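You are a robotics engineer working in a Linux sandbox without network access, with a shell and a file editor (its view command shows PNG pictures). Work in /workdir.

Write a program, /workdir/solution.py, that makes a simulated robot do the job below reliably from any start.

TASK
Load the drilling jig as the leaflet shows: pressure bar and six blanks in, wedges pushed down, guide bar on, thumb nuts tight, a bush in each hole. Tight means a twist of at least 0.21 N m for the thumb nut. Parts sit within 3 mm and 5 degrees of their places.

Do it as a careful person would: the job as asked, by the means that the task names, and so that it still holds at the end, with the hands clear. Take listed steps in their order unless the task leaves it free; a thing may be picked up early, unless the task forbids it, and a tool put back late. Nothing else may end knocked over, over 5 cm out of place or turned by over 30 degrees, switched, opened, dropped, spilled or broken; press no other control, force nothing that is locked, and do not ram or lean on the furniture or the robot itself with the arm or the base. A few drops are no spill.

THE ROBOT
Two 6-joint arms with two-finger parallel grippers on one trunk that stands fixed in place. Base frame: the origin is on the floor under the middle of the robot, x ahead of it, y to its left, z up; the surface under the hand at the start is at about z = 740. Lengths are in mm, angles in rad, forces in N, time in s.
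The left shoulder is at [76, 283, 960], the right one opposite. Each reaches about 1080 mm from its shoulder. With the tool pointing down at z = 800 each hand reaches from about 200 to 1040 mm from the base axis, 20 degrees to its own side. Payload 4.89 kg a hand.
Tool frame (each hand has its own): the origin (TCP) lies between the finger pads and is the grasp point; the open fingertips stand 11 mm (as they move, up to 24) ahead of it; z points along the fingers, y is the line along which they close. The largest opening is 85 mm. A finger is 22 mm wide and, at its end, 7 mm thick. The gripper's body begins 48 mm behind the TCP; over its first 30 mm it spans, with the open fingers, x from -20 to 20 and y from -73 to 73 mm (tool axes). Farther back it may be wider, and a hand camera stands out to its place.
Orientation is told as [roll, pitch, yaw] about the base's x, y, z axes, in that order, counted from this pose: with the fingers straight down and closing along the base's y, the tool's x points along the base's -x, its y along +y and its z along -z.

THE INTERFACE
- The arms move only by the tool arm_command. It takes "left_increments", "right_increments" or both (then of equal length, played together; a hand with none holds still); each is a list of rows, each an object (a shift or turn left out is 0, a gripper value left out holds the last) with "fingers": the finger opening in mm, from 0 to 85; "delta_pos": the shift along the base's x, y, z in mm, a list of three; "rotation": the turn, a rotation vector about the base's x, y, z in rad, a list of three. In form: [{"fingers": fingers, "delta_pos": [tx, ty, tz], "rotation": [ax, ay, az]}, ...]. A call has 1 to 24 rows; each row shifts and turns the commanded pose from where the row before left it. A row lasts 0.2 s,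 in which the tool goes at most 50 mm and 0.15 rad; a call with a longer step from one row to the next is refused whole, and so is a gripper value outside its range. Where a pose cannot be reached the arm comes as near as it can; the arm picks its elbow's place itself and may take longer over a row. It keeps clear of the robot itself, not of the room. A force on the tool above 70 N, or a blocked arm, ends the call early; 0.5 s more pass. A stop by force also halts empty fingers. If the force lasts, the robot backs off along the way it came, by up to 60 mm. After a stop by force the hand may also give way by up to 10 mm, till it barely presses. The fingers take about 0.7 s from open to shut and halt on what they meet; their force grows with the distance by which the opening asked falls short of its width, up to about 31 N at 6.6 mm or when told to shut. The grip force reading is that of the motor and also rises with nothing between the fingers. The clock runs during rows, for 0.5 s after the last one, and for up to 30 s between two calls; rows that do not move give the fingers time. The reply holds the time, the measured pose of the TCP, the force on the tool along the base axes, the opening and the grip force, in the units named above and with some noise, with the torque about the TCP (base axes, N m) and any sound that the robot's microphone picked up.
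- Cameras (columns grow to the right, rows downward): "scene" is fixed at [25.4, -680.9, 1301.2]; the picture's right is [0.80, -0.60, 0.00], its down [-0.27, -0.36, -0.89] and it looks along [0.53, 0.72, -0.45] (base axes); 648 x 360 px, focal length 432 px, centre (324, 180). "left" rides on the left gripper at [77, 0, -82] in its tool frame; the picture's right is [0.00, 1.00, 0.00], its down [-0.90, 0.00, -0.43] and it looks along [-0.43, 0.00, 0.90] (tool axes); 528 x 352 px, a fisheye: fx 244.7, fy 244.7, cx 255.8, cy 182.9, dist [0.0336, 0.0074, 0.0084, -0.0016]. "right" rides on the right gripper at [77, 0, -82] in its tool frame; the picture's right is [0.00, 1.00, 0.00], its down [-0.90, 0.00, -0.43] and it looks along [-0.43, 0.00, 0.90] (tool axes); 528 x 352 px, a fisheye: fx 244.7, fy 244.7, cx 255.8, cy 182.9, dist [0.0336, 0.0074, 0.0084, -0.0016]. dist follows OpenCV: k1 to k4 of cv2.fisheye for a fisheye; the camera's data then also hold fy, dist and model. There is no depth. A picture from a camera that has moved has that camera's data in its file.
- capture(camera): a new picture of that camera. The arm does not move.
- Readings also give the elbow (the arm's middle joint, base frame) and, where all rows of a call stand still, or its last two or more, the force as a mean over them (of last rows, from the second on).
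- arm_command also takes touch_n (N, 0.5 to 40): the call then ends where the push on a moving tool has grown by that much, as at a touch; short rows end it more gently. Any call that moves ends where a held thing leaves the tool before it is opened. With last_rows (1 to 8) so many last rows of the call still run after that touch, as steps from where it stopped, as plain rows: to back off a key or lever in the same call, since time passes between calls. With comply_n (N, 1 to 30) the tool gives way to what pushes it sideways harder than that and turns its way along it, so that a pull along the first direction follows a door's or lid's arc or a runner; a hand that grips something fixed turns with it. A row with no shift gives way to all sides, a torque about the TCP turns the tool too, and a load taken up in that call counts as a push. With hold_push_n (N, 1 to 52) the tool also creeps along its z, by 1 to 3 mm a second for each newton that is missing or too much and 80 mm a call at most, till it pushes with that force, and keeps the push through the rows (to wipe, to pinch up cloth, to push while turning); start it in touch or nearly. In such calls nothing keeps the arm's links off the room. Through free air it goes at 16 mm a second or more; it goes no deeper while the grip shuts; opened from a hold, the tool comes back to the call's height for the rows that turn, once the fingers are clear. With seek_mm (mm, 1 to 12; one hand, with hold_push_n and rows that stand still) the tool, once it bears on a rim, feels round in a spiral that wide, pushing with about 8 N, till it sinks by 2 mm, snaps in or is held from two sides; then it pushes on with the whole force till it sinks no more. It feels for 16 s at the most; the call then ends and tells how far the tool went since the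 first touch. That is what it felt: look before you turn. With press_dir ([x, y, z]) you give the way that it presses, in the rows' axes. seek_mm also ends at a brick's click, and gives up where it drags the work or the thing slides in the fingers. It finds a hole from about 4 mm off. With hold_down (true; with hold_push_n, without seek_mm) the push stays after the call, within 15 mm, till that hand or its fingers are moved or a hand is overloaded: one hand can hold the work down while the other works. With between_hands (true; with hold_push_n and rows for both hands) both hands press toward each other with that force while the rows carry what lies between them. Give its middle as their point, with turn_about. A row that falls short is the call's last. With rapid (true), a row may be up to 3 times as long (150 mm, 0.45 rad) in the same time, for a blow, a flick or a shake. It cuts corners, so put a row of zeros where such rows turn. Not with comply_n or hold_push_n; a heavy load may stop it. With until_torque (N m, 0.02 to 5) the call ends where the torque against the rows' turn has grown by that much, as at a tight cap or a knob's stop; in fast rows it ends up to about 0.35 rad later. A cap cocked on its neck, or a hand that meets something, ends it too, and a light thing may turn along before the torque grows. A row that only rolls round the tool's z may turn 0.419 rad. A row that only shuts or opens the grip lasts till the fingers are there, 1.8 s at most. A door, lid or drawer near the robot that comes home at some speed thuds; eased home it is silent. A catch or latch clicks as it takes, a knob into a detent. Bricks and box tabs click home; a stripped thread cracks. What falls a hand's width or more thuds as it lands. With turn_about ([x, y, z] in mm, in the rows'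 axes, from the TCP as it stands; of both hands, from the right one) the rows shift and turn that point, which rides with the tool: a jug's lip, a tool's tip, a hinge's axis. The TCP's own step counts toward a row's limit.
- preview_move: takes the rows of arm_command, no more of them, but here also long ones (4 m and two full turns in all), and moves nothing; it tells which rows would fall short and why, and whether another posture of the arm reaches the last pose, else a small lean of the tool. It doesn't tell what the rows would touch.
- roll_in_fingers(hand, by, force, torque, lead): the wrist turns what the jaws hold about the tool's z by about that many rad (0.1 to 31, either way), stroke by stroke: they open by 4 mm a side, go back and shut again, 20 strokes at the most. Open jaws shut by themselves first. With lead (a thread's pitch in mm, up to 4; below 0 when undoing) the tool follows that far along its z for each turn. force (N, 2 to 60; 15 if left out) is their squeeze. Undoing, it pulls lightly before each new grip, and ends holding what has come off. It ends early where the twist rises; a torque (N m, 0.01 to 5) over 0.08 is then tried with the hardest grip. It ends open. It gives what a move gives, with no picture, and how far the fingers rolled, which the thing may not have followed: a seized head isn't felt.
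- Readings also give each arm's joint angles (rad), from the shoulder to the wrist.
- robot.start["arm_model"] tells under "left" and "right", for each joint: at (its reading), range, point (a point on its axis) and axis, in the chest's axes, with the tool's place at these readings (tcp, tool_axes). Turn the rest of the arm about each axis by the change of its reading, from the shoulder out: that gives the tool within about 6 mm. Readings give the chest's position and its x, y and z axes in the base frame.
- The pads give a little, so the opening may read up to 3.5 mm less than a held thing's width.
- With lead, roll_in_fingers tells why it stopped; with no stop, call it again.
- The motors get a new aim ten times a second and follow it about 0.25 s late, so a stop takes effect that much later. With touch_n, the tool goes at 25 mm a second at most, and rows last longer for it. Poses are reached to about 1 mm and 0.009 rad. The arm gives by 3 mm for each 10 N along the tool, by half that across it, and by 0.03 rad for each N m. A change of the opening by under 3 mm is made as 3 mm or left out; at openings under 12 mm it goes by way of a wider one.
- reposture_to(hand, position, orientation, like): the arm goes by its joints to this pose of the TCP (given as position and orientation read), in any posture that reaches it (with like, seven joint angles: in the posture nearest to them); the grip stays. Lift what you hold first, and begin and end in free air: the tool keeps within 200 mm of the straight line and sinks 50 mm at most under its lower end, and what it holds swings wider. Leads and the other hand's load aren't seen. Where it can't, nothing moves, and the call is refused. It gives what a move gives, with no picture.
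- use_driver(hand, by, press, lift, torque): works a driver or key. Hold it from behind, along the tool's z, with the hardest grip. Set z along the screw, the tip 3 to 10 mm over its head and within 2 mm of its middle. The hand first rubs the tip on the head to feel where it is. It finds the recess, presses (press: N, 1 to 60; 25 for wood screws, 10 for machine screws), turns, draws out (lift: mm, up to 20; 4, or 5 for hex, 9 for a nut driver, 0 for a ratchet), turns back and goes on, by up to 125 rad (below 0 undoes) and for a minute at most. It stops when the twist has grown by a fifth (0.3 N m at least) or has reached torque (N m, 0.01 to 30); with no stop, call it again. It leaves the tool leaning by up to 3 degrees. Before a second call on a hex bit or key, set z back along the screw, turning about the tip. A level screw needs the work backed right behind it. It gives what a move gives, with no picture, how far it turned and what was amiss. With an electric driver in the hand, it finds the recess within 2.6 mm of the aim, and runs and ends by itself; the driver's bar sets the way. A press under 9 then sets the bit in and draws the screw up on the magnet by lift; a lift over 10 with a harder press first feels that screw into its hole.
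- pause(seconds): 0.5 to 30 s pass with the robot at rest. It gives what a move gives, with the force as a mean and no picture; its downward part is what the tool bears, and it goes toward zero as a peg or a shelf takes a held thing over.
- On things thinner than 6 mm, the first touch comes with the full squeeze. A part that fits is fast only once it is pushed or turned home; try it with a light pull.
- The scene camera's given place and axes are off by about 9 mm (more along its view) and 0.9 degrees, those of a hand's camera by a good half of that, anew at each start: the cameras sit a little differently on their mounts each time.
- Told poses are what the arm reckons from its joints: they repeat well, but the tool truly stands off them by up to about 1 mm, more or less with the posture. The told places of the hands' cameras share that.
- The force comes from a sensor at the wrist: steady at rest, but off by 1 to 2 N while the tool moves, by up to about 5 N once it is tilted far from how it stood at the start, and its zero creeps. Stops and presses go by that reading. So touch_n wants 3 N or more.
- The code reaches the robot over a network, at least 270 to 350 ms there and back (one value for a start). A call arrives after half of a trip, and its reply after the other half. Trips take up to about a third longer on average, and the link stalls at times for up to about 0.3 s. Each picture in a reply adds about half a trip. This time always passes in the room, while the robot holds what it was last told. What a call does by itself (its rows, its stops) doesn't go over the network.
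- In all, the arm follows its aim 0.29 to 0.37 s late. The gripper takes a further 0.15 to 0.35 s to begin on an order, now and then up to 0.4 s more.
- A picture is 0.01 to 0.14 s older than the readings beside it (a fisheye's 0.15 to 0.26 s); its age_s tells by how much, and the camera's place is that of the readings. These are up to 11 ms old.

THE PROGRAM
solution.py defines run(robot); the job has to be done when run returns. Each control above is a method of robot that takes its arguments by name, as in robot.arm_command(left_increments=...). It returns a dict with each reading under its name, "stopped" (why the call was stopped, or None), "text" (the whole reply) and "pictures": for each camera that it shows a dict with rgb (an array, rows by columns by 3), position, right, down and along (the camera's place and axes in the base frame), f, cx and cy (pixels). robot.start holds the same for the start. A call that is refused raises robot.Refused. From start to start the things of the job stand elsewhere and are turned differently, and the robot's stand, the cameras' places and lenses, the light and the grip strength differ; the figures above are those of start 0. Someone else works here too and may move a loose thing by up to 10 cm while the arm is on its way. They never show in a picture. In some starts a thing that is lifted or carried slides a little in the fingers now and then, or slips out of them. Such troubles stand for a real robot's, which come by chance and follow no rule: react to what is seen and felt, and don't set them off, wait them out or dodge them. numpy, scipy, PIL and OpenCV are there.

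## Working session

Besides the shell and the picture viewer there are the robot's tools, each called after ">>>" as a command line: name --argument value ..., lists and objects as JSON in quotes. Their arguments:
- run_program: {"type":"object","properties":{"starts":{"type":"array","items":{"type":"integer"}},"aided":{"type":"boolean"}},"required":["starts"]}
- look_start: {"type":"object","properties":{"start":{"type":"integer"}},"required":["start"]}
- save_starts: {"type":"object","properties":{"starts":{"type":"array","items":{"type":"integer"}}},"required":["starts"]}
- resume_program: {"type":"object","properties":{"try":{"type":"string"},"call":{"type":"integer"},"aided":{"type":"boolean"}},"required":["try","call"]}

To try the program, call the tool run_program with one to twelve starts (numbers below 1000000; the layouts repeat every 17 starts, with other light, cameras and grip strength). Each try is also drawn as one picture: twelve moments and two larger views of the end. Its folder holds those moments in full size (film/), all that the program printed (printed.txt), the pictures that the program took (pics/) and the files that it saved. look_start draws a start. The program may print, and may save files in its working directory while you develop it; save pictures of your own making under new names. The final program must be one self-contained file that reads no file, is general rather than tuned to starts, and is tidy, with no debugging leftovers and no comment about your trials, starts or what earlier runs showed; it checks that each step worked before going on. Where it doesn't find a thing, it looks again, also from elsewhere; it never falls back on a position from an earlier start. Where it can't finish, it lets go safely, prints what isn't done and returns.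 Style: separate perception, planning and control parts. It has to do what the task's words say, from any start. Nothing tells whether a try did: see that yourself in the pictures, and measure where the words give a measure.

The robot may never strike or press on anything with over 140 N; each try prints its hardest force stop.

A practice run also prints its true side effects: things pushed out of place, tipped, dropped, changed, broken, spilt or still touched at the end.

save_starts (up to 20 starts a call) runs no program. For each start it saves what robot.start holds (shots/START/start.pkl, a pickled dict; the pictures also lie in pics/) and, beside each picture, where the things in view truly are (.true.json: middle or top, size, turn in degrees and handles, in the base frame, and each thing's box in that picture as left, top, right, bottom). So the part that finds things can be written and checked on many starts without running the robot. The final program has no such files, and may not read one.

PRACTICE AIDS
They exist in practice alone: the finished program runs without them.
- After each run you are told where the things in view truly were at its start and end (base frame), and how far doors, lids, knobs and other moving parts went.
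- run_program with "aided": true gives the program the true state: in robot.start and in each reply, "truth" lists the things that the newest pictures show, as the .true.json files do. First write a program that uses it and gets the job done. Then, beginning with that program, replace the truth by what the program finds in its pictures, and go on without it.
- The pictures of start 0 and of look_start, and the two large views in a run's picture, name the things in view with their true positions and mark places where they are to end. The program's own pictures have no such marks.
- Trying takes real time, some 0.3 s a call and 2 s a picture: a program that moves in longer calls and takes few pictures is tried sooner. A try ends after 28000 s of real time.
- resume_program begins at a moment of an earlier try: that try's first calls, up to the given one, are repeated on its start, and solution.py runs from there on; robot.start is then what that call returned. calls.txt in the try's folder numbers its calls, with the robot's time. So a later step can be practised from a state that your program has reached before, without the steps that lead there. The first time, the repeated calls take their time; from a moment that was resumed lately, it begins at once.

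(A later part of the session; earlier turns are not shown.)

```bash
cd /workdir; wc -l src/*.py dev/hooks.py; ls runs | tail -30; cat src/7_job.py
```

```text
  196 src/1_geometry.py
  182 src/2_models.py
  253 src/3_views.py
  227 src/4_finding.py
  274 src/5_planning.py
  146 src/6_control.py
  409 src/7_job.py
   99 dev/hooks.py
 1786 total
019_start33
020_start0
021_start34
022_start35
022_start36
022_start37
022_start38
023_start34
024_start36
024_start39
024_start40
024_start42
025_start36
025_start39
025_start43
025_start44
025_start47
025_start52
026_start39
027_start36
028_start36
029_start39
030_start39
031_start39
032_start41
032_start44
032_start45
032_start46
032_start53
032_start56


# ======================================================================================
# The job
# ======================================================================================

ATTEMPTS, MOVES = 5, 6      # the tries at a step, and the moves of a part within one
LIFT = 35.0                 # a part is lifted this far gently
TIGHT, THREAD = 0.37, 1.25  # the twist asked for on a thumb nut (N m), and its thread's pitch
WEDGING = (24, 34, 44)      # the pushes on a wedge, till it is down

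SURVEY = {"right": ((500, -400), (700, -400), (680, -150), (500, -150)),
          "left": ((500, 350), (680, 350), (680, 120), (500, 120))}
# Attitudes of the hand for looking at something: yaw, and lean about the base's x and y.
ALL_ROUND = ((1.57, 0, 0), (0, 0.4, 0), (0, 0, -0.45), (0, 0, 0), (0, -0.4, 0), (-1.57, 0, 0))
SIDES = ((1.57, 0, -0.3), (0, 0, -0.4), (-1.57, 0, -0.3))
CLOSER = ((1.57, 0, 0), (0, 0, 0), (-1.57, 0, 0))
# Where a part is tried, along and across the jig, till it goes in.
DODGES = ((0, 0), (1.2, 0), (-1.2, 0), (0, -1.3), (0, 1.3), (1.8, 1.5), (-1.8, -1.5), (-1.8, 1.5), (1.8, -1.5))


class Job:
    def __init__(self, robot):
        self.left, self.right = Arm(robot, "left"), Arm(robot, "right")
        self.arms = (self.right, self.left)
        self.world = World()

    # ---- getting about ----

    def travel(self, arm, goal, opening=None):
        """Takes a hand, with what it holds, over everything to the goal; the other one makes room."""
        for other in self.arms:
            if other is not arm and np.linalg.norm(other.aim[:3, 3] - other.home[:3, 3]) > 20:
                self._travel(other, other.home)
        self._travel(arm, goal, opening)

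    def _travel(self, arm, goal, opening=None):
        load = carry(arm.held, arm.part.shape.cloud) if arm.part else None
        up, *rest = route(arm.reach, arm.aim, goal, max(arm.opening, opening or 0), self.world.bodies(), load)
        if opening is not None and up[2, 3] > arm.aim[2, 3] + 1:
            arm.go(up)
        arm.go(up, *rest, opening=opening)

    # ---- looking ----

    def look_from(self, arm, poses):
        views = []
        for pose in poses:
            self.travel(arm, pose, 85)
            views.append(arm.look())
        return views

    def survey(self, arm, yaw=0.0):
        return self.look_from(arm, [pointing((x, y, TABLE + 320), yaw) for x, y in SURVEY[arm.name]])

    def look_at(self, arm, target, distance, attitudes):
        for distance in (distance, distance + 50, distance + 100):
            poses = looks_at(arm.reach, arm.camera.mount, target, distance, attitudes, self.world.bodies())
            if len(poses) > len(attitudes) / 2:
                break
        return self.look_from(arm, poses)

    def find_fixture(self, kind, views, count, least):
        """Finds a fixture in the views, or else in new ones from other sides."""
        doubt = (4, 4, 0, 0, 0, 0.03) if all(view.camera.calibrated for view in views) else (8, 8, 7, 0, 0, 0.03)
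        for yaw in (None, 1.2, -1.2):
            if yaw:
                views = [view for arm in self.arms for view in self.survey(arm, yaw)]
            body = find_fixture(kind, views, doubt, count, self.world.bodies())
            if body.score > least:
                return body
        raise Trouble(f"the {kind.name} is not to be found")

    def take_stock(self):
        """Finds everything on the bench, and the true places of the hands' cameras."""
        world = self.world = World()
        self._travel(self.left, self.left.home)
        right, left = (self.survey(arm) for arm in self.arms)
        world.jig = self.find_fixture(JIG, right, 4, 0.33)
        world.leaflet = self.find_fixture(LEAFLET, right, 4, 0.4)
        views = right + left
        for arm, own in ((self.left, left), (self.right, right)):
            close = self.look_at(arm, carry(world.jig.pose, (0, -10, 60)), 280, ALL_ROUND)
            world.jig = calibrate(arm.camera, own, close, world.jig)
            if world.jig.score < 0.35:
                raise Trouble(f"the {arm.name} camera does not make out the jig")
            views += close
        world.leaflet = fit_body(world.leaflet, views, (8, 8, 0, 0, 0, 0.02), [world.jig])
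        world.leaflet.pose[2, 3] = TABLE
        world.rack = self.find_fixture(RACK, views, 2, 0.35)
        world.loose = find_racked(world.rack, views, [world.jig])
        world.board = self.find_fixture(BOARD, views, 2, 0.45)
        world.find_parts(views)

    def search_near(self, arm, kind, place, span=140):
        views = self.look_at(arm, np.r_[place[:2], TABLE + 10], 200 + span * 0.7, CLOSER)
        self.world.find_again(kind, views, [(value - span, value + span) for value in place[:2]], checked=True)

    def search_everywhere(self, kind):
        for yaw in (0.0, 1.4, -1.4):
            self.world.find_again(kind, [view for arm in self.arms for view in self.survey(arm, yaw)], BENCH)
            if not self.world.missing(kind):
                return
        if not self.world.lying(kind):
            raise Trouble(f"no {kind.name} is to be found")

    def sits(self, arm, seat):
        """Looks whether a part is at its seat, from where the hand is and then from other sides."""
        view = arm.look()
        self.world.refit_jig(view)
        return (self.world.shows_seated(seat, [view])
                or self.world.shows_seated(seat, self.look_at(arm, self.world.seated[seat].middle, 200, SIDES)))

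    # ---- handling a part ----

    def plan(self, parts, ways):
        """The first of the parts that one of the ways can move, with the arm, the move and its maker."""
        for part in sorted(parts, key=lambda part: -part.score):
            arms = self.arms[::-1] if self.world.racked(part) or part.middle[1] > 170 else self.arms
            for (planner, make), arm in itertools.product(ways, arms):
                move = planner(arm.reach, arm.camera.mount, part, self.world.bodies(part))
                if move:
                    return part, arm, move, make
        raise Trouble(f"there is no room to grip the {parts[0].kind.name}")

    def move_one(self, parts, *ways):
        """Moves one of the parts in one of the ways, or else into the open; looks for it if it is gone."""
        part, arm, move, make = self.plan(parts, (*ways, (plan_setting_down, self.put_aside), (plan_drag, self.drag)))
        if not (part.upright or part.checked):
            self.search_near(arm, part.kind, part.middle, 30)
        elif self.pick(arm, part, move):
            make(arm, move)
        else:
            self.world.loose.remove(part)
            self.search_near(arm, part.kind, part.middle)

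    def clear_round_jig(self):
        """Brings into the open what the loaded jig would leave no room to grip."""
        reaches = [arm.reach for arm in self.arms]
        for kind in (GUIDE, NUT, BUSH):
            if self.world.missing(kind):
                self.search_everywhere(kind)
            for _ in range(2 * MOVES):
                parts = [part for part in self.world.lying(kind)
                         if hemmed_in(reaches, self.right.camera.mount, part, self.world)]
                if not parts:
                    break
                self.move_one(parts)

    def pick(self, arm, part, move):
        """Looks at a part from close by and grips it. Tells whether it was still there."""
        grip, opening, planned = move.grip, move.pick.opening, part.pose
        self.travel(arm, hover_over(arm.reach, move.pick.pose @ grip.tool, opening, self.world.bodies()), opening)
        if not self.world.refit_part(part, arm.look()):
            return False
        tool = part.pose @ inverse(planned) @ move.pick.pose @ grip.tool
        if hand_room(arm.reach, tool, opening, self.world.bodies(part)) < 0.5:
            raise Trouble(f"the {part.kind.name} lies nearer to something than it seemed")
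        arm.go(shift(z=arm.aim[2, 3] - tool[2, 3] - 8) @ tool)
        if arm.feel(tool, touch=4) and arm.pose[2, 3] > tool[2, 3] + 3:
            raise Trouble(f"the fingers met something over the {part.kind.name}")
        x, _, z = (inverse(arm.pose) @ tool)[:3, 3]
        self.world.loose.remove(part)
        arm.take(part, shift(x, 0, z) @ inverse(grip.tool), grip.width)
        return True

    def sight_load(self, arm):
        """Sees how the part lies between the pads. Gives the view."""
        view = arm.look()
        held, support = fit_held(arm.part.kind, arm.held, view, self.world.bodies())
        if support > SEEN:
            arm.held = held
        arm.part.pose = view.tool @ arm.held
        return view

    def set_down(self, arm, goal, opening):
        """Stands or lays what the hand holds on the bench."""
        self.travel(arm, shift(z=45) @ goal @ inverse(arm.held))
        self.sight_load(arm)
        tool = goal @ inverse(arm.held)
        arm.go(shift(z=10) @ tool, step=12)
        arm.feel(shift(z=-4) @ tool, touch=3, step=1.2)
        self.leave(arm, goal, opening)

    def leave(self, arm, pose, opening):
        part = arm.let_go(opening)
        part.pose, part.score, part.checked = pose, 1.0, True
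        self.world.loose.append(part)
        arm.rise(50, step=10)

    def put_aside(self, arm, move):
        arm.rise(LIFT, step=9)
        self.set_down(arm, move.place.pose, move.place.opening)

    def drag(self, arm, move):
        arm.feel(shift(*(move.place.pose - move.pick.pose)[:3, 3] + (0, 0, 1)) @ arm.aim, touch=15)
        self.leave(arm, shift(z=-1) @ arm.pose @ arm.held, move.place.opening)

    # ---- putting a part in ----

    def height_over(self, arm, seat):
        """How far the held part's middle is over where it would be in its seat."""
        middle = seat.kind.shape.middle
        return carry(arm.pose @ arm.held, middle)[2] - carry(seat.pose(self.world.jig), middle)[2]

    def feel_for_stop(self, arm, tool):
        """Dips one end of the pressure bar and slides it up to its stop. Gives the tool's true place."""
        jig, dip = self.world.jig.pose, STOP_TOP - FLOOR - 7
        corner = BAR_SEAT.pose(self.world.jig) @ shift(x=BAR.shape.size[0] / 2)

        def dipped(x, z):
            return nudge(tool, (x, 0, z, 0, 0.07, 0), corner)

        arm.go(dipped(-4, BAR_SEAT.mouth + 4))
        arm.feel(dipped(-4, dip), step=3)
        if arm.pose[2, 3] > dipped(-4, dip)[2, 3] + 3 or not arm.feel(dipped(7, dip), touch=3.5, step=0.5):
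            return tool
        found = (arm.pose - dipped(0, dip))[:3, 3] @ jig[:3, 0]
        tool = nudge(tool, (found - 0.6, 0, 0, 0, 0, 0), jig)
        arm.play(arm.reach.between(arm.aim, shift(z=dip - 3) @ tool, 1))
        return tool

    def feel_for_studs(self, arm):
        """Lowers the guide bar over the studs' tips, and moves it round while it bears on one of them.

        Tells whether it has caught on a stud; from then on it would jam if it were lifted.
        """
        force, torque, across = arm.force, arm.torque, self.world.jig.pose[:3, 1]
        arm.play(arm.reach.between(arm.aim, shift(z=-10) @ arm.aim, 2))
        for radius in (0, 2.4, 3.8):
            arm.circle(radius)
            arm.give_way(force, torque)
            if abs((arm.torque - torque) @ across) < 0.12 and arm.force[2] - force[2] < 2.5:
                break
        return arm.force[2] - force[2] < 6

    def turn_bush_home(self, arm, seat, tool):
        """A bush that jams in its hole is eased, turned a little and pushed again."""
        tried, jam = [0], arm.pose[2, 3] - tool[2, 3]
        for angle in (30, -30, 60, -60, 15, -15, 45, -45, 75, -75):
            turned = nudge(tool, (0, 0, 0, 0, 0, np.radians(angle)), shift(*(tool @ arm.held)[:3, 3]))
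            if (angle % 90 in tried or not arm.reach.can(turned)
                    or hand_room(arm.reach, shift(z=1) @ turned, arm.width + 5, self.world.bodies()) < 1):
                continue
            tried.append(angle % 90)
            ease = max(jam + 3, SHANK - 2.5)
            eased = shift(z=tool[2, 3] + ease - arm.aim[2, 3]) @ arm.aim
            arm.play(arm.reach.between(arm.aim, eased, 3) + arm.reach.between(eased, shift(z=ease) @ turned))
            arm.feel(shift(z=-3) @ turned, touch=seat.touch, step=2)
            if self.height_over(arm, seat) < seat.slack:
                return

    def lower(self, arm, seat, tool):
        """Feels the held part's way down to where the tool would have it seated. Tells whether it is in."""
        if seat is BAR_SEAT:
            tool = self.feel_for_stop(arm, tool)
        else:
            arm.go(shift(z=seat.mouth + 5) @ tool, step=12)
        if seat is GUIDE_SEAT:
            if not self.feel_for_studs(arm):
                return False
            tool = shift(z=tool[2, 3] - arm.aim[2, 3]) @ arm.aim
        arm.feel(shift(z=-3) @ tool, touch=seat.touch, step=2)
        if seat.kind is NUT and not arm.seek(5):
            return False
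        if seat.kind is BUSH and seat.slack < self.height_over(arm, seat) < SHANK - 2:
            self.turn_bush_home(arm, seat, tool)
        return self.height_over(arm, seat) < seat.slack

    def insert(self, arm, seat, likeness):
        """Brings the held part over its seat, sights both, and tries it there and round about."""
        def tool_at(dodge=(0, 0)):
            return seat.pose(self.world.jig) @ shift(*dodge) @ likeness @ inverse(arm.held)

        self.travel(arm, shift(z=seat.entry) @ tool_at())
        for dodge in DODGES:
            self.world.refit_jig(self.sight_load(arm), arm.part)
            if self.lower(arm, seat, tool_at(dodge)):
                return
            arm.rise(seat.entry - self.height_over(arm, seat), step=8)
        raise Trouble(f"the {seat.kind.name} does not go in")

    def tighten(self, arm):
        """Runs the nut between the fingers down its stud till it is tight, which leaves the hand open."""
        if not any(arm.screw(TIGHT, THREAD) for _ in range(6)):
            raise Trouble("a thumb nut does not get tight")
        arm.part = None

    def put_in(self, seat, arm, move):
        world, part, opening = self.world, arm.part, move.place.opening
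        arm.rise(LIFT, step=9)
        self.insert(arm, seat, inverse(seat.pose(world.jig)) @ move.place.pose)
        if hand_room(arm.reach, shift(z=2) @ arm.pose, opening, world.bodies()) < 1:
            opening = arm.width + 4.5
        if seat.kind is NUT:
            self.tighten(arm)
        else:
            arm.let_go(opening)
        part.pose = shift(z=max(self.height_over(arm, seat), 0) * (seat.kind is WEDGE)) @ seat.pose(world.jig)
        world.seated[seat] = part
        arm.rise(50, step=12)
        if seat.kind is not WEDGE and not self.sits(arm, seat):
            del world.seated[seat]
            raise Trouble(f"the {seat.kind.name} does not sit where it should")

    def fill(self, seat):
        """Gets a part into a seat, if need be by way of an open place."""
        for _ in range(MOVES):
            if not self.world.lying(seat.kind):
                self.search_everywhere(seat.kind)
            to_seat = partial(plan_move, goals=[seat.pose(self.world.jig)], most_lean=seat.kind in (BLANK, WEDGE))
            self.move_one(self.world.lying(seat.kind), (to_seat, partial(self.put_in, seat)))
            if seat in self.world.seated:
                return
        raise Trouble(f"the {seat.kind.name} is not to be brought to the jig")

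    def recover(self):
        """Gets the hands empty and clear after a step that did not work."""
        for arm in self.arms:
            if arm.part and abs(arm.opening - arm.width) > 4:
                part = arm.let_go(min(max(arm.opening, arm.width) + 8, 85))
                arm.rise(40, step=12)
                self.search_near(arm, part.kind, part.middle)
            elif arm.part:
                x, y, _ = free_spot(arm.reach, arm.part.kind, arm.pose[:3, 3], self.world.bodies())
                pose = arm.pose @ arm.held
                self.set_down(arm, arm.part.kind.resting(frame(pose[:3, :3]), x, y), arm.width + 10)

    # ---- pushing things home ----

    def poke_over(self, point, quarters, height, *touched):
        """Brings shut fingertips over a point. Gives the arm, and the pose that has them at the point."""
        for arm in self.arms[::-1]:
            tool = plan_poke(arm.reach, self.world.jig, point, quarters, self.world.bodies(*touched))
            if arm.reach.can(shift(z=CROSSING - point[2]) @ tool):
                self.travel(arm, shift(z=height) @ tool, 0)
                return arm, tool
        raise Trouble("the jig is out of reach")

    def close_up_bar(self):
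        """Pushes the pressure bar up to the blanks, which opens the notches for the wedges."""
        jig = self.world.jig
        arm, tool = self.poke_over(carry(jig.pose, (0, -50, FLOOR + 20)), (1,), 45)
        if arm.feel(tool) or not arm.feel(nudge(tool, (0, 20, 0, 0, 0, 0), jig.pose), touch=10, step=1):
            raise Trouble("the pressure bar is not felt where it should be")
        arm.go(tool, shift(z=45) @ tool, step=12)
        self.world.seated[BAR_SEAT].pose = jig.pose @ shift(0, -20.5, FLOOR)

    def push_wedge(self, seat):
        """Pushes a wedge down to its place with the shut fingertips."""
        wedge, place = self.world.seated[seat], seat.pose(self.world.jig)
        arm, tool = self.poke_over(carry(place, (0, 0, WEDGE.shape.size[2])), range(4), seat.slack + 10, wedge)
        down = (arm.feel(shift(z=-8) @ tool, step=2)
                and any(arm.press(force) and arm.pose[2, 3] < tool[2, 3] + 1.5 for force in WEDGING))
        wedge.pose = shift(z=arm.pose[2, 3] - tool[2, 3]) @ place
        arm.rise(50, step=12)
        if not down:
            raise Trouble("a wedge does not go down")

    # ---- the whole ----

    def inspect(self):
        """Looks the loaded jig over; a bush that has come out is put in again."""
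        arm, world = self.right, self.world
        views = self.look_at(arm, carry(world.jig.pose, (0, -20, 100)), 260, SIDES)
        for seat in SEATS:
            if seat not in world.seated:
                self.fill(seat)
            elif not (world.shows_seated(seat, views) or self.sits(arm, seat)):
                if seat.kind is BUSH:
                    del world.seated[seat]
                raise Trouble(f"the {seat.kind.name} is not seen at its place")

    def steps(self):
        def filling(seats):
            return [(f"{seat.kind.name} in place", partial(self.fill, seat)) for seat in seats]

        # Each wedge is pushed twice, since the other one's push may ease it.
        return [("things found", self.take_stock), ("room made", self.clear_round_jig),
                *filling([BAR_SEAT, *BLANK_SEATS]),
                ("pressure bar against the blanks", self.close_up_bar), *filling(WEDGE_SEATS),
                *[("wedge pushed down", partial(self.push_wedge, seat)) for seat in WEDGE_SEATS * 2],
                *filling([GUIDE_SEAT, *NUT_SEATS, *BUSH_SEATS]), ("last look", self.inspect)]

    def attempt(self, step):
        """Tries a step a few times, each time with empty hands. Tells whether it worked."""
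        for _ in range(ATTEMPTS):
            try:
                self.recover()
                step()
                return True
            except Trouble as trouble:
                print(f"trouble: {trouble}")
        return False

    def withdraw(self):
        for arm in self.arms:
            self._travel(arm, arm.home)


def run(robot):
    job = Job(robot)
    steps = job.steps()
    while steps and job.attempt(steps[0][1]):
        del steps[0]
    if not job.attempt(job.withdraw):
        steps.append(("hands clear", None))
    if steps:
        print("not done: " + ", ".join(name for name, _ in steps))
```

```bash
cd /workdir; cat src/6_control.py; cat src/2_models.py
```

```text
# ======================================================================================
# Control
# ======================================================================================

# How far the arm gives: for each newton along the tool, for each one across it, and for each N m.
GIVE, SIDE_GIVE, TURN_GIVE = 0.33, 0.2, 0.03


class Arm:
    """One arm with its hand and camera. `aim` is the pose that it was last told to take."""

    def __init__(self, robot, name):
        self.robot, self.name = robot, name
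        self.read(robot.start)
        self.aim, self.checks = self.pose, np.ones(6)
        self.reach = Reach(np.add(robot.start["arm_model"][name]["point"][0], robot.start["chest position"]))
        self.camera = Camera(robot.start["pictures"][name], self.pose)
        self.home = pointing((480, 400 * self.reach.side, TABLE + 340))
        self.part, self.held, self.width = None, None, None

    def read(self, reply):
        axes = Rotation.from_euler("xyz", reply[f"{self.name}_orientation"]).as_matrix()
        self.pose = frame(axes, reply[f"{self.name}_position"]) @ DOWN
        self.force, self.torque = np.array(reply[f"{self.name}_ft_force"]), np.array(reply[f"{self.name}_torque"])
        self.opening = reply[f"{self.name}_grip_width"]
        return reply

    def call(self, control, **arguments):
        try:
            return getattr(self.robot, control)(**arguments)
        except self.robot.Refused as refusal:
            raise Trouble(f"{control} was refused: {refusal}") from refusal

    def forget_aim(self, axes=slice(None)):
        """After a stop or a move of the robot's own making, the aim is about where the tool is."""
        self.checks[axes] = 0
        self.aim = nudge(self.aim, self._lag() * (self.checks == 0), shift(*self.aim[:3, 3]))

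    def _lag(self):
        return np.r_[self.pose[:3, 3] - self.aim[:3, 3], rotation_vector(self.pose[:3, :3] @ self.aim[:3, :3].T)]

    def _check_aim(self):
        """At rest in free air the tool stands at its aim but for a small error, which is averaged out."""
        self.checks = np.minimum(self.checks + 1, 5)
        self.aim = nudge(self.aim, self._lag() / self.checks, shift(*self.aim[:3, 3]))

    def play(self, poses, opening=None, **options):
        """Takes the aim through the poses, a row for each. Tells why it stopped, if it did."""
        for first in range(0, len(poses), 24):
            rows, aim = [], self.aim
            for pose in poses[first:first + 24]:
                rows.append({"delta_pos": (pose[:3, 3] - aim[:3, 3]).tolist(),
                             "rotation": rotation_vector(pose[:3, :3] @ aim[:3, :3].T).tolist()})
                aim = pose
            if opening is not None:
                rows[0]["fingers"] = float(opening)
            stopped = self.read(self.call("arm_command", **{f"{self.name}_increments": rows}, **options))["stopped"]
            self.aim = aim
            if stopped:
                return stopped
        return None

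    def go(self, *corners, opening=None, step=STEP):
        """Moves through free air and comes to rest."""
        poses = []
        for start, end in zip((self.aim, *corners), corners):
            if not np.allclose(start, end, atol=1e-4):
                poses += self.reach.between(start, end, step) + [end]
        stopped = self.play(poses + [corners[-1]] * 2, opening)
        if stopped or np.linalg.norm(self._lag()[:3]) > 12:
            self.forget_aim()
            raise Trouble(f"the {self.name} arm did not arrive: {stopped}")
        self._check_aim()
        self.check_hold()

    def rise(self, height, step=STEP):
        self.go(shift(z=height) @ self.aim, step=step)

    def feel(self, goal, touch=5, step=5):
        """Goes straight to the goal, or till it touches. Tells whether it touched."""
        way = np.abs(unit(goal[:3, 3] - self.aim[:3, 3]))
        stopped = self.play(self.reach.between(self.aim, goal, step), touch_n=touch)
        if stopped:
            self.forget_aim(np.flatnonzero(way > 0.2))
        self.check_hold()
        return bool(stopped)

    def press(self, force):
        """Presses down on what the tool touches. Tells whether that came to bear the force."""
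        for _ in range(6):
            goal = shift(z=-GIVE * (force + 1 - self.force[2])) @ self.aim
            self.play(self.reach.between(self.aim, goal, 2) + [goal] * 3)
            if self.force[2] > force - 2:
                return True
        return False

    def seek(self, width):
        """Feels round on a rim for its hole. Tells whether what the hand holds sank into that."""
        stopped = self.play([self.aim] * 3, hold_push_n=8, seek_mm=width)
        self.forget_aim()
        self.check_hold()
        return "sank" in (stopped or "")

    def circle(self, radius):
        """Moves once round the aim."""
        angles = np.arange(18 if radius else 0) * np.pi / 8
        self.play([shift(radius * np.cos(a), radius * np.sin(a)) @ self.aim for a in angles] + [self.aim] * 3)

    def give_way(self, force, torque):
        """Yields to what pushes the tool sideways or twists it, over and above this force and torque."""
        for _ in range(2):
            x, y, _ = SIDE_GIVE * (self.force - force)
            twist = (x, y, 0, 0, 0, TURN_GIVE * (self.torque - torque)[2])
            self.play([nudge(self.aim, twist, shift(*self.aim[:3, 3]))] * 3)

    def set_fingers(self, opening):
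        self.play([self.aim], opening)

    def take(self, part, held, width):
        """Shuts the fingers on a part that lies at `held` in the tool's frame."""
        self.set_fingers(0)
        self.part, self.held, self.width = part, held, width
        self.check_hold()

    def check_hold(self):
        if self.part and not -4 < self.opening - self.width < 3:
            raise Trouble(f"the {self.name} hand does not hold the {self.part.kind.name} as it should")

    def let_go(self, opening):
        part, self.part = self.part, None
        part.pose = self.pose @ self.held
        self.set_fingers(opening)
        return part

    def screw(self, torque, lead):
        """Turns on what lies between the fingers. Tells whether the twist rose to the torque."""
        reply = self.read(self.call("roll_in_fingers", hand=self.name, by=31, force=15, lead=lead, torque=torque))
        self.forget_aim()
        if self.opening < self.width - 4:
            raise Trouble(f"the {self.name} hand has nothing to turn")
        return "twist" in (reply["stopped"] or "")

    def look(self):
        return View(self.call("capture", camera=self.name)["pictures"][self.name], self.camera, self.opening)


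# ======================================================================================
# The things of the job
# ======================================================================================

TABLE = 740.0                       # about the height of the bench
BENCH = ((290, 1000), (-600, 480))  # the part of the bench on which the job's things may lie

# The jig's frame lies on the bench midway between the studs: x along the row of pockets,
# y toward the back wall. A part's frame lies in the middle of its foot as it sits in the jig.
FLOOR, STOP_TOP, POST_TOP, STUD_TOP = 20.0, 49.5, 140.4, 165.0
POCKETS = (-85, -51, -17, 17, 51, 85)
STUDS = (-135.1, 135.1)
NOTCHES = (-51, 51)
GUIDE_TOP = POST_TOP + 16
SHANK = 15.5
SLOTS, SLOT_FLOOR = list(itertools.product((-28, 28), (-72, -24, 24, 72))), 6.0
BOARD_HOLES = list(itertools.product((-50, 0, 50), (-25, 25)))


def _jig():
    pieces = [box((-157.5, 157.5), (-68.1, 39.7), (0, FLOOR)), box((-112, 112), (11.5, 31.5), (FLOOR, 80))]
    for side, stud, notch in zip((-1, 1), STUDS, NOTCHES):
        pieces += [box((121.3 * side, 148.6 * side), (-16, 15.6), (FLOOR, POST_TOP)),
                   drum(4, (POST_TOP, STUD_TOP), stud),
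                   box((108.5 * side, 119.4 * side), (-41, -9), (FLOOR, STOP_TOP)),
                   box((notch - 23.8, notch - 13.2), (-60.7, -34.2), (FLOOR, 69.5)),
                   box((notch + 13.2, notch + 23.8), (-60.7, -34.2), (FLOOR, 69.5)),
                   Piece(rectangle((notch - 13.2, notch + 13.2), (-60.7, -36), FLOOR),
                         rectangle((notch - 13.2, notch + 13.2), (-60.7, -41.2), 69.5))]
    for x in range(-102, 103, 34):
        pieces += [box((x - 8.9, x + 8.9), (-8.8, 11.5), (FLOOR, 48)),
                   Piece(rectangle((x - 8.9, x + 8.9), (-8.8, 11.5), 48),
                         rectangle((x - 6.9, x + 6.9), (-8.8, 11.5), 50))]
    return Shape(pieces, step=3)


def fingertip(opening):
    """How far the fingertips stand ahead of the TCP."""
    return np.sqrt(57.5 ** 2 - (opening / 2 - 5.7) ** 2) - 33


@lru_cache(maxsize=None)
def fingers(opening):
    """The fingers with their linkage, in the tool's frame."""
    inner, tip, knuckle = opening / 2, fingertip(opening), 64.5 + 0.11 * opening
    pieces = [box((-20, 20), (-38, 38), (-70, -49))]
    for side in (-1, 1):
        def section(x, near, far, z):
            return rectangle((-x, x), (side * near, side * far), z)
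        pieces += [Piece(section(11, inner, inner + 7.5, tip - 38), section(11, inner, inner + 7.5, tip)),
                   Piece(section(11, inner, inner + 15, tip - 38), section(11, inner, inner + 14.5, tip - 8)),
                   Piece(section(14, inner, inner + 32, tip - 56), section(14, inner, inner + 32, tip - 37)),
                   Piece(section(20, 2, knuckle, -68), section(20, inner, inner + 32, tip - 46)),
                   Piece(section(20, 2, knuckle, -80), section(20, 2, knuckle, -68))]
    return Shape(pieces, step=3.5)


PALM = Shape([box((-17, 17), (-64, 64), (-100, -80)), box((-22, 22), (-42, 42), (-105, -70)),
              box((38, 100), (-18, 18), (-130, -75)), box((-56, -30), (-20, 20), (-120, -75)),
              drum(39, (-200, -100)), drum(48, (-310, -195))], step=6)
WRIST = Shape([box((40, 160), (-190, 190), (-55, 55))], step=10)

# A colour is a range of redness, blueness and brightness, each against the bench (View.tints).
GREEN = ((-1, -0.24), (-0.1, 0.25), (-3, 0.3))
ORANGE = ((0.2, 2), (-1, -0.05), (-3, 1))
SILVER = ((-0.3, -0.07), (0.06, 0.5), (-0.3, 2))
STEEL = ((-0.3, -0.06), (0.06, 0.5), (-3, 0.1))
BRASS = ((-0.25, 0.6), (-3, -0.18), (-2, 1))
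PALE = ((-0.25, 0.1), (-0.25, 0.15), (0.12, 2))
BROWN = ((0.05, 0.6), (-0.3, 0.15), (-3, -0.2))
DARK = ((-0.12, 0.25), (-0.2, 0.15), (-3, -0.35))

UPRIGHT, UPSIDE_DOWN = np.eye(4), turn(x=np.pi)
ON_X_FACE, ON_Y_FACE = turn(y=np.pi / 2), turn(x=np.pi / 2)


@dataclass(frozen=True, eq=False)
class Kind:
    """A sort of thing.

    `rests` are the ways in which it can lie, and turned by `period` it looks the same. It is found
    by the colour and outline of its `marks`, or else of its whole shape, `sink` under their top.
    A `plain` one has that colour on all sides.
    """
    name: str
    shape: Shape
    colour: tuple
    rests: tuple = (UPRIGHT,)
    period: float = np.pi
    marks: Shape = None
    sink: float = 0.0
    plain: bool = False

    def resting(self, rest, x=0.0, y=0.0, yaw=0.0, height=TABLE):
        """Its pose with the middle over (x, y), lying on a level surface."""
        middle, lowest = carry(rest, self.shape.middle), carry(rest, self.shape.corners)[:, 2].min()
        return shift(x, y, height) @ turn(z=yaw) @ shift(-middle[0], -middle[1], -lowest) @ rest


JIG = Kind("jig", _jig(), GREEN, marks=Shape([box((-157.5, 157.5), (-68.1, 39.7), (0, FLOOR))]))
LEAFLET = Kind("leaflet", Shape([Piece(rectangle((0, 280), (-213.5, 213.5), 0),
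                                       rectangle((139, 141), (-213.5, 213.5), 277))], step=5),
               SILVER, marks=Shape([box((0, 24), (-213.5, 213.5), (0, 1))]))
RACK = Kind("rack", Shape([box((-52, 52), (-98, 98), (0, 31))], step=3), PALE,
            marks=Shape([box((x - 7.5, x + 7.5), (y - 11.5, y + 11.5), (0, 120 + SLOT_FLOOR)) for x, y in SLOTS]))
BOARD = Kind("bush board", Shape([box((-68, 68), (-42, 42), (0, 18))]
                                 + [hole(6.9, 18, *place) for place in BOARD_HOLES], step=2),
             DARK, marks=Shape([drum(6.9, (0, 18), *place) for place in BOARD_HOLES]))
BAR = Kind("pressure bar", Shape([box((-107.5, 107.5), (-9, 9), (0, 50))], step=2), ORANGE, (UPRIGHT, ON_Y_FACE),
           plain=True)
BLANK = Kind("blank", Shape([box((-7.5, 7.5), (-11.5, 11.5), (0, 120))]), PALE, (UPRIGHT, ON_X_FACE, ON_Y_FACE))
WEDGE = Kind("wedge", Shape([Piece(rectangle((-12.5, 12.5), (-3.85, 3.85), 0), rectangle((-12.5, 12.5), (-8, 8), 80))]),
             BROWN, (ON_X_FACE, turn(x=np.pi / 2 - 0.052)))
GUIDE = Kind("guide bar", Shape([box((-152, 152), (-15, 15), (0, 16))]
                                + [hole(6.25, z, x) for x in POCKETS for z in (0, 16)]
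                                + [hole(4.45, z, x) for x in STUDS for z in (0, 16)], step=2),
             SILVER, (UPRIGHT, ON_Y_FACE), plain=True)
NUT = Kind("thumb nut", Shape([drum(9.5, (0, 8)), Piece(ring(16.1, 8, corners=8), ring(16.1, 20, corners=8)),
                               hole(4.4, 0), hole(4.4, 20)], step=1),
           STEEL, (UPRIGHT, UPSIDE_DOWN, ON_Y_FACE), np.pi / 4, sink=2, plain=True)
BUSH = Kind("bush", Shape([drum(6, (0, SHANK)), drum(9, (SHANK, 26)), hole(4.25, 0), hole(4.25, 26)], step=1),
            BRASS, (UPRIGHT, UPSIDE_DOWN, turn(x=np.radians(77))), 0.0, sink=6, plain=True)


@dataclass(eq=False)
class Body:
    """One thing: where it was last seen, how surely, and whether that was from close by."""
    kind: Kind
    pose: np.ndarray
    score: float = 0.0
    checked: bool = False

    @property
    def upright(self):
        return self.pose[2, 2] > 0.95

    @property
    def shape(self):
        return self.kind.shape

    @property
    def middle(self):
        return carry(self.pose, self.shape.middle)

    def reversed(self):
        """The same thing, turned the other way round on the spot."""
        pivot = carry(self.pose, (self.kind.marks or self.shape).middle)
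        return Body(self.kind, nudge(self.pose, (0, 0, 0, 0, 0, np.pi), shift(*pivot)))

    def distance(self, points):
        return self.shape.distance(carry(inverse(self.pose), points))


@dataclass(frozen=True, eq=False)
class Seat:
    """Where a part goes, in the jig's frame.

    It is sighted at `entry` above that, can meet something from `mouth` on, is lowered till it bears
    `touch`, and counts as put in once it is `slack` above its place or less.
    """
    kind: Kind
    x: float
    y: float
    z: float
    entry: float
    mouth: float
    touch: float = 5.0
    slack: float = 3.0

    def pose(self, jig):
        return jig.pose @ shift(self.x, self.y, self.z)


BAR_SEAT = Seat(BAR, 0, -23.5, FLOOR, 62, 50, slack=6)
BLANK_SEATS = [Seat(BLANK, x, -1.2, FLOOR, 72, 60, touch=8, slack=6) for x in POCKETS[::-1]]
WEDGE_SEATS = [Seat(WEDGE, x, -35.3, FLOOR + 6, 72, 44, slack=25) for x in NOTCHES[::-1]]
GUIDE_SEAT = Seat(GUIDE, 0, 0, POST_TOP, 37, STUD_TOP - POST_TOP, touch=8)
NUT_SEATS = [Seat(NUT, x, 0, GUIDE_TOP, 22, STUD_TOP - GUIDE_TOP, slack=10) for x in STUDS]
BUSH_SEATS = [Seat(BUSH, x, 0, GUIDE_TOP - SHANK, 28, SHANK) for x in POCKETS]
SEATS = [BAR_SEAT, *BLANK_SEATS, *WEDGE_SEATS, GUIDE_SEAT, *NUT_SEATS, *BUSH_SEATS]
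```

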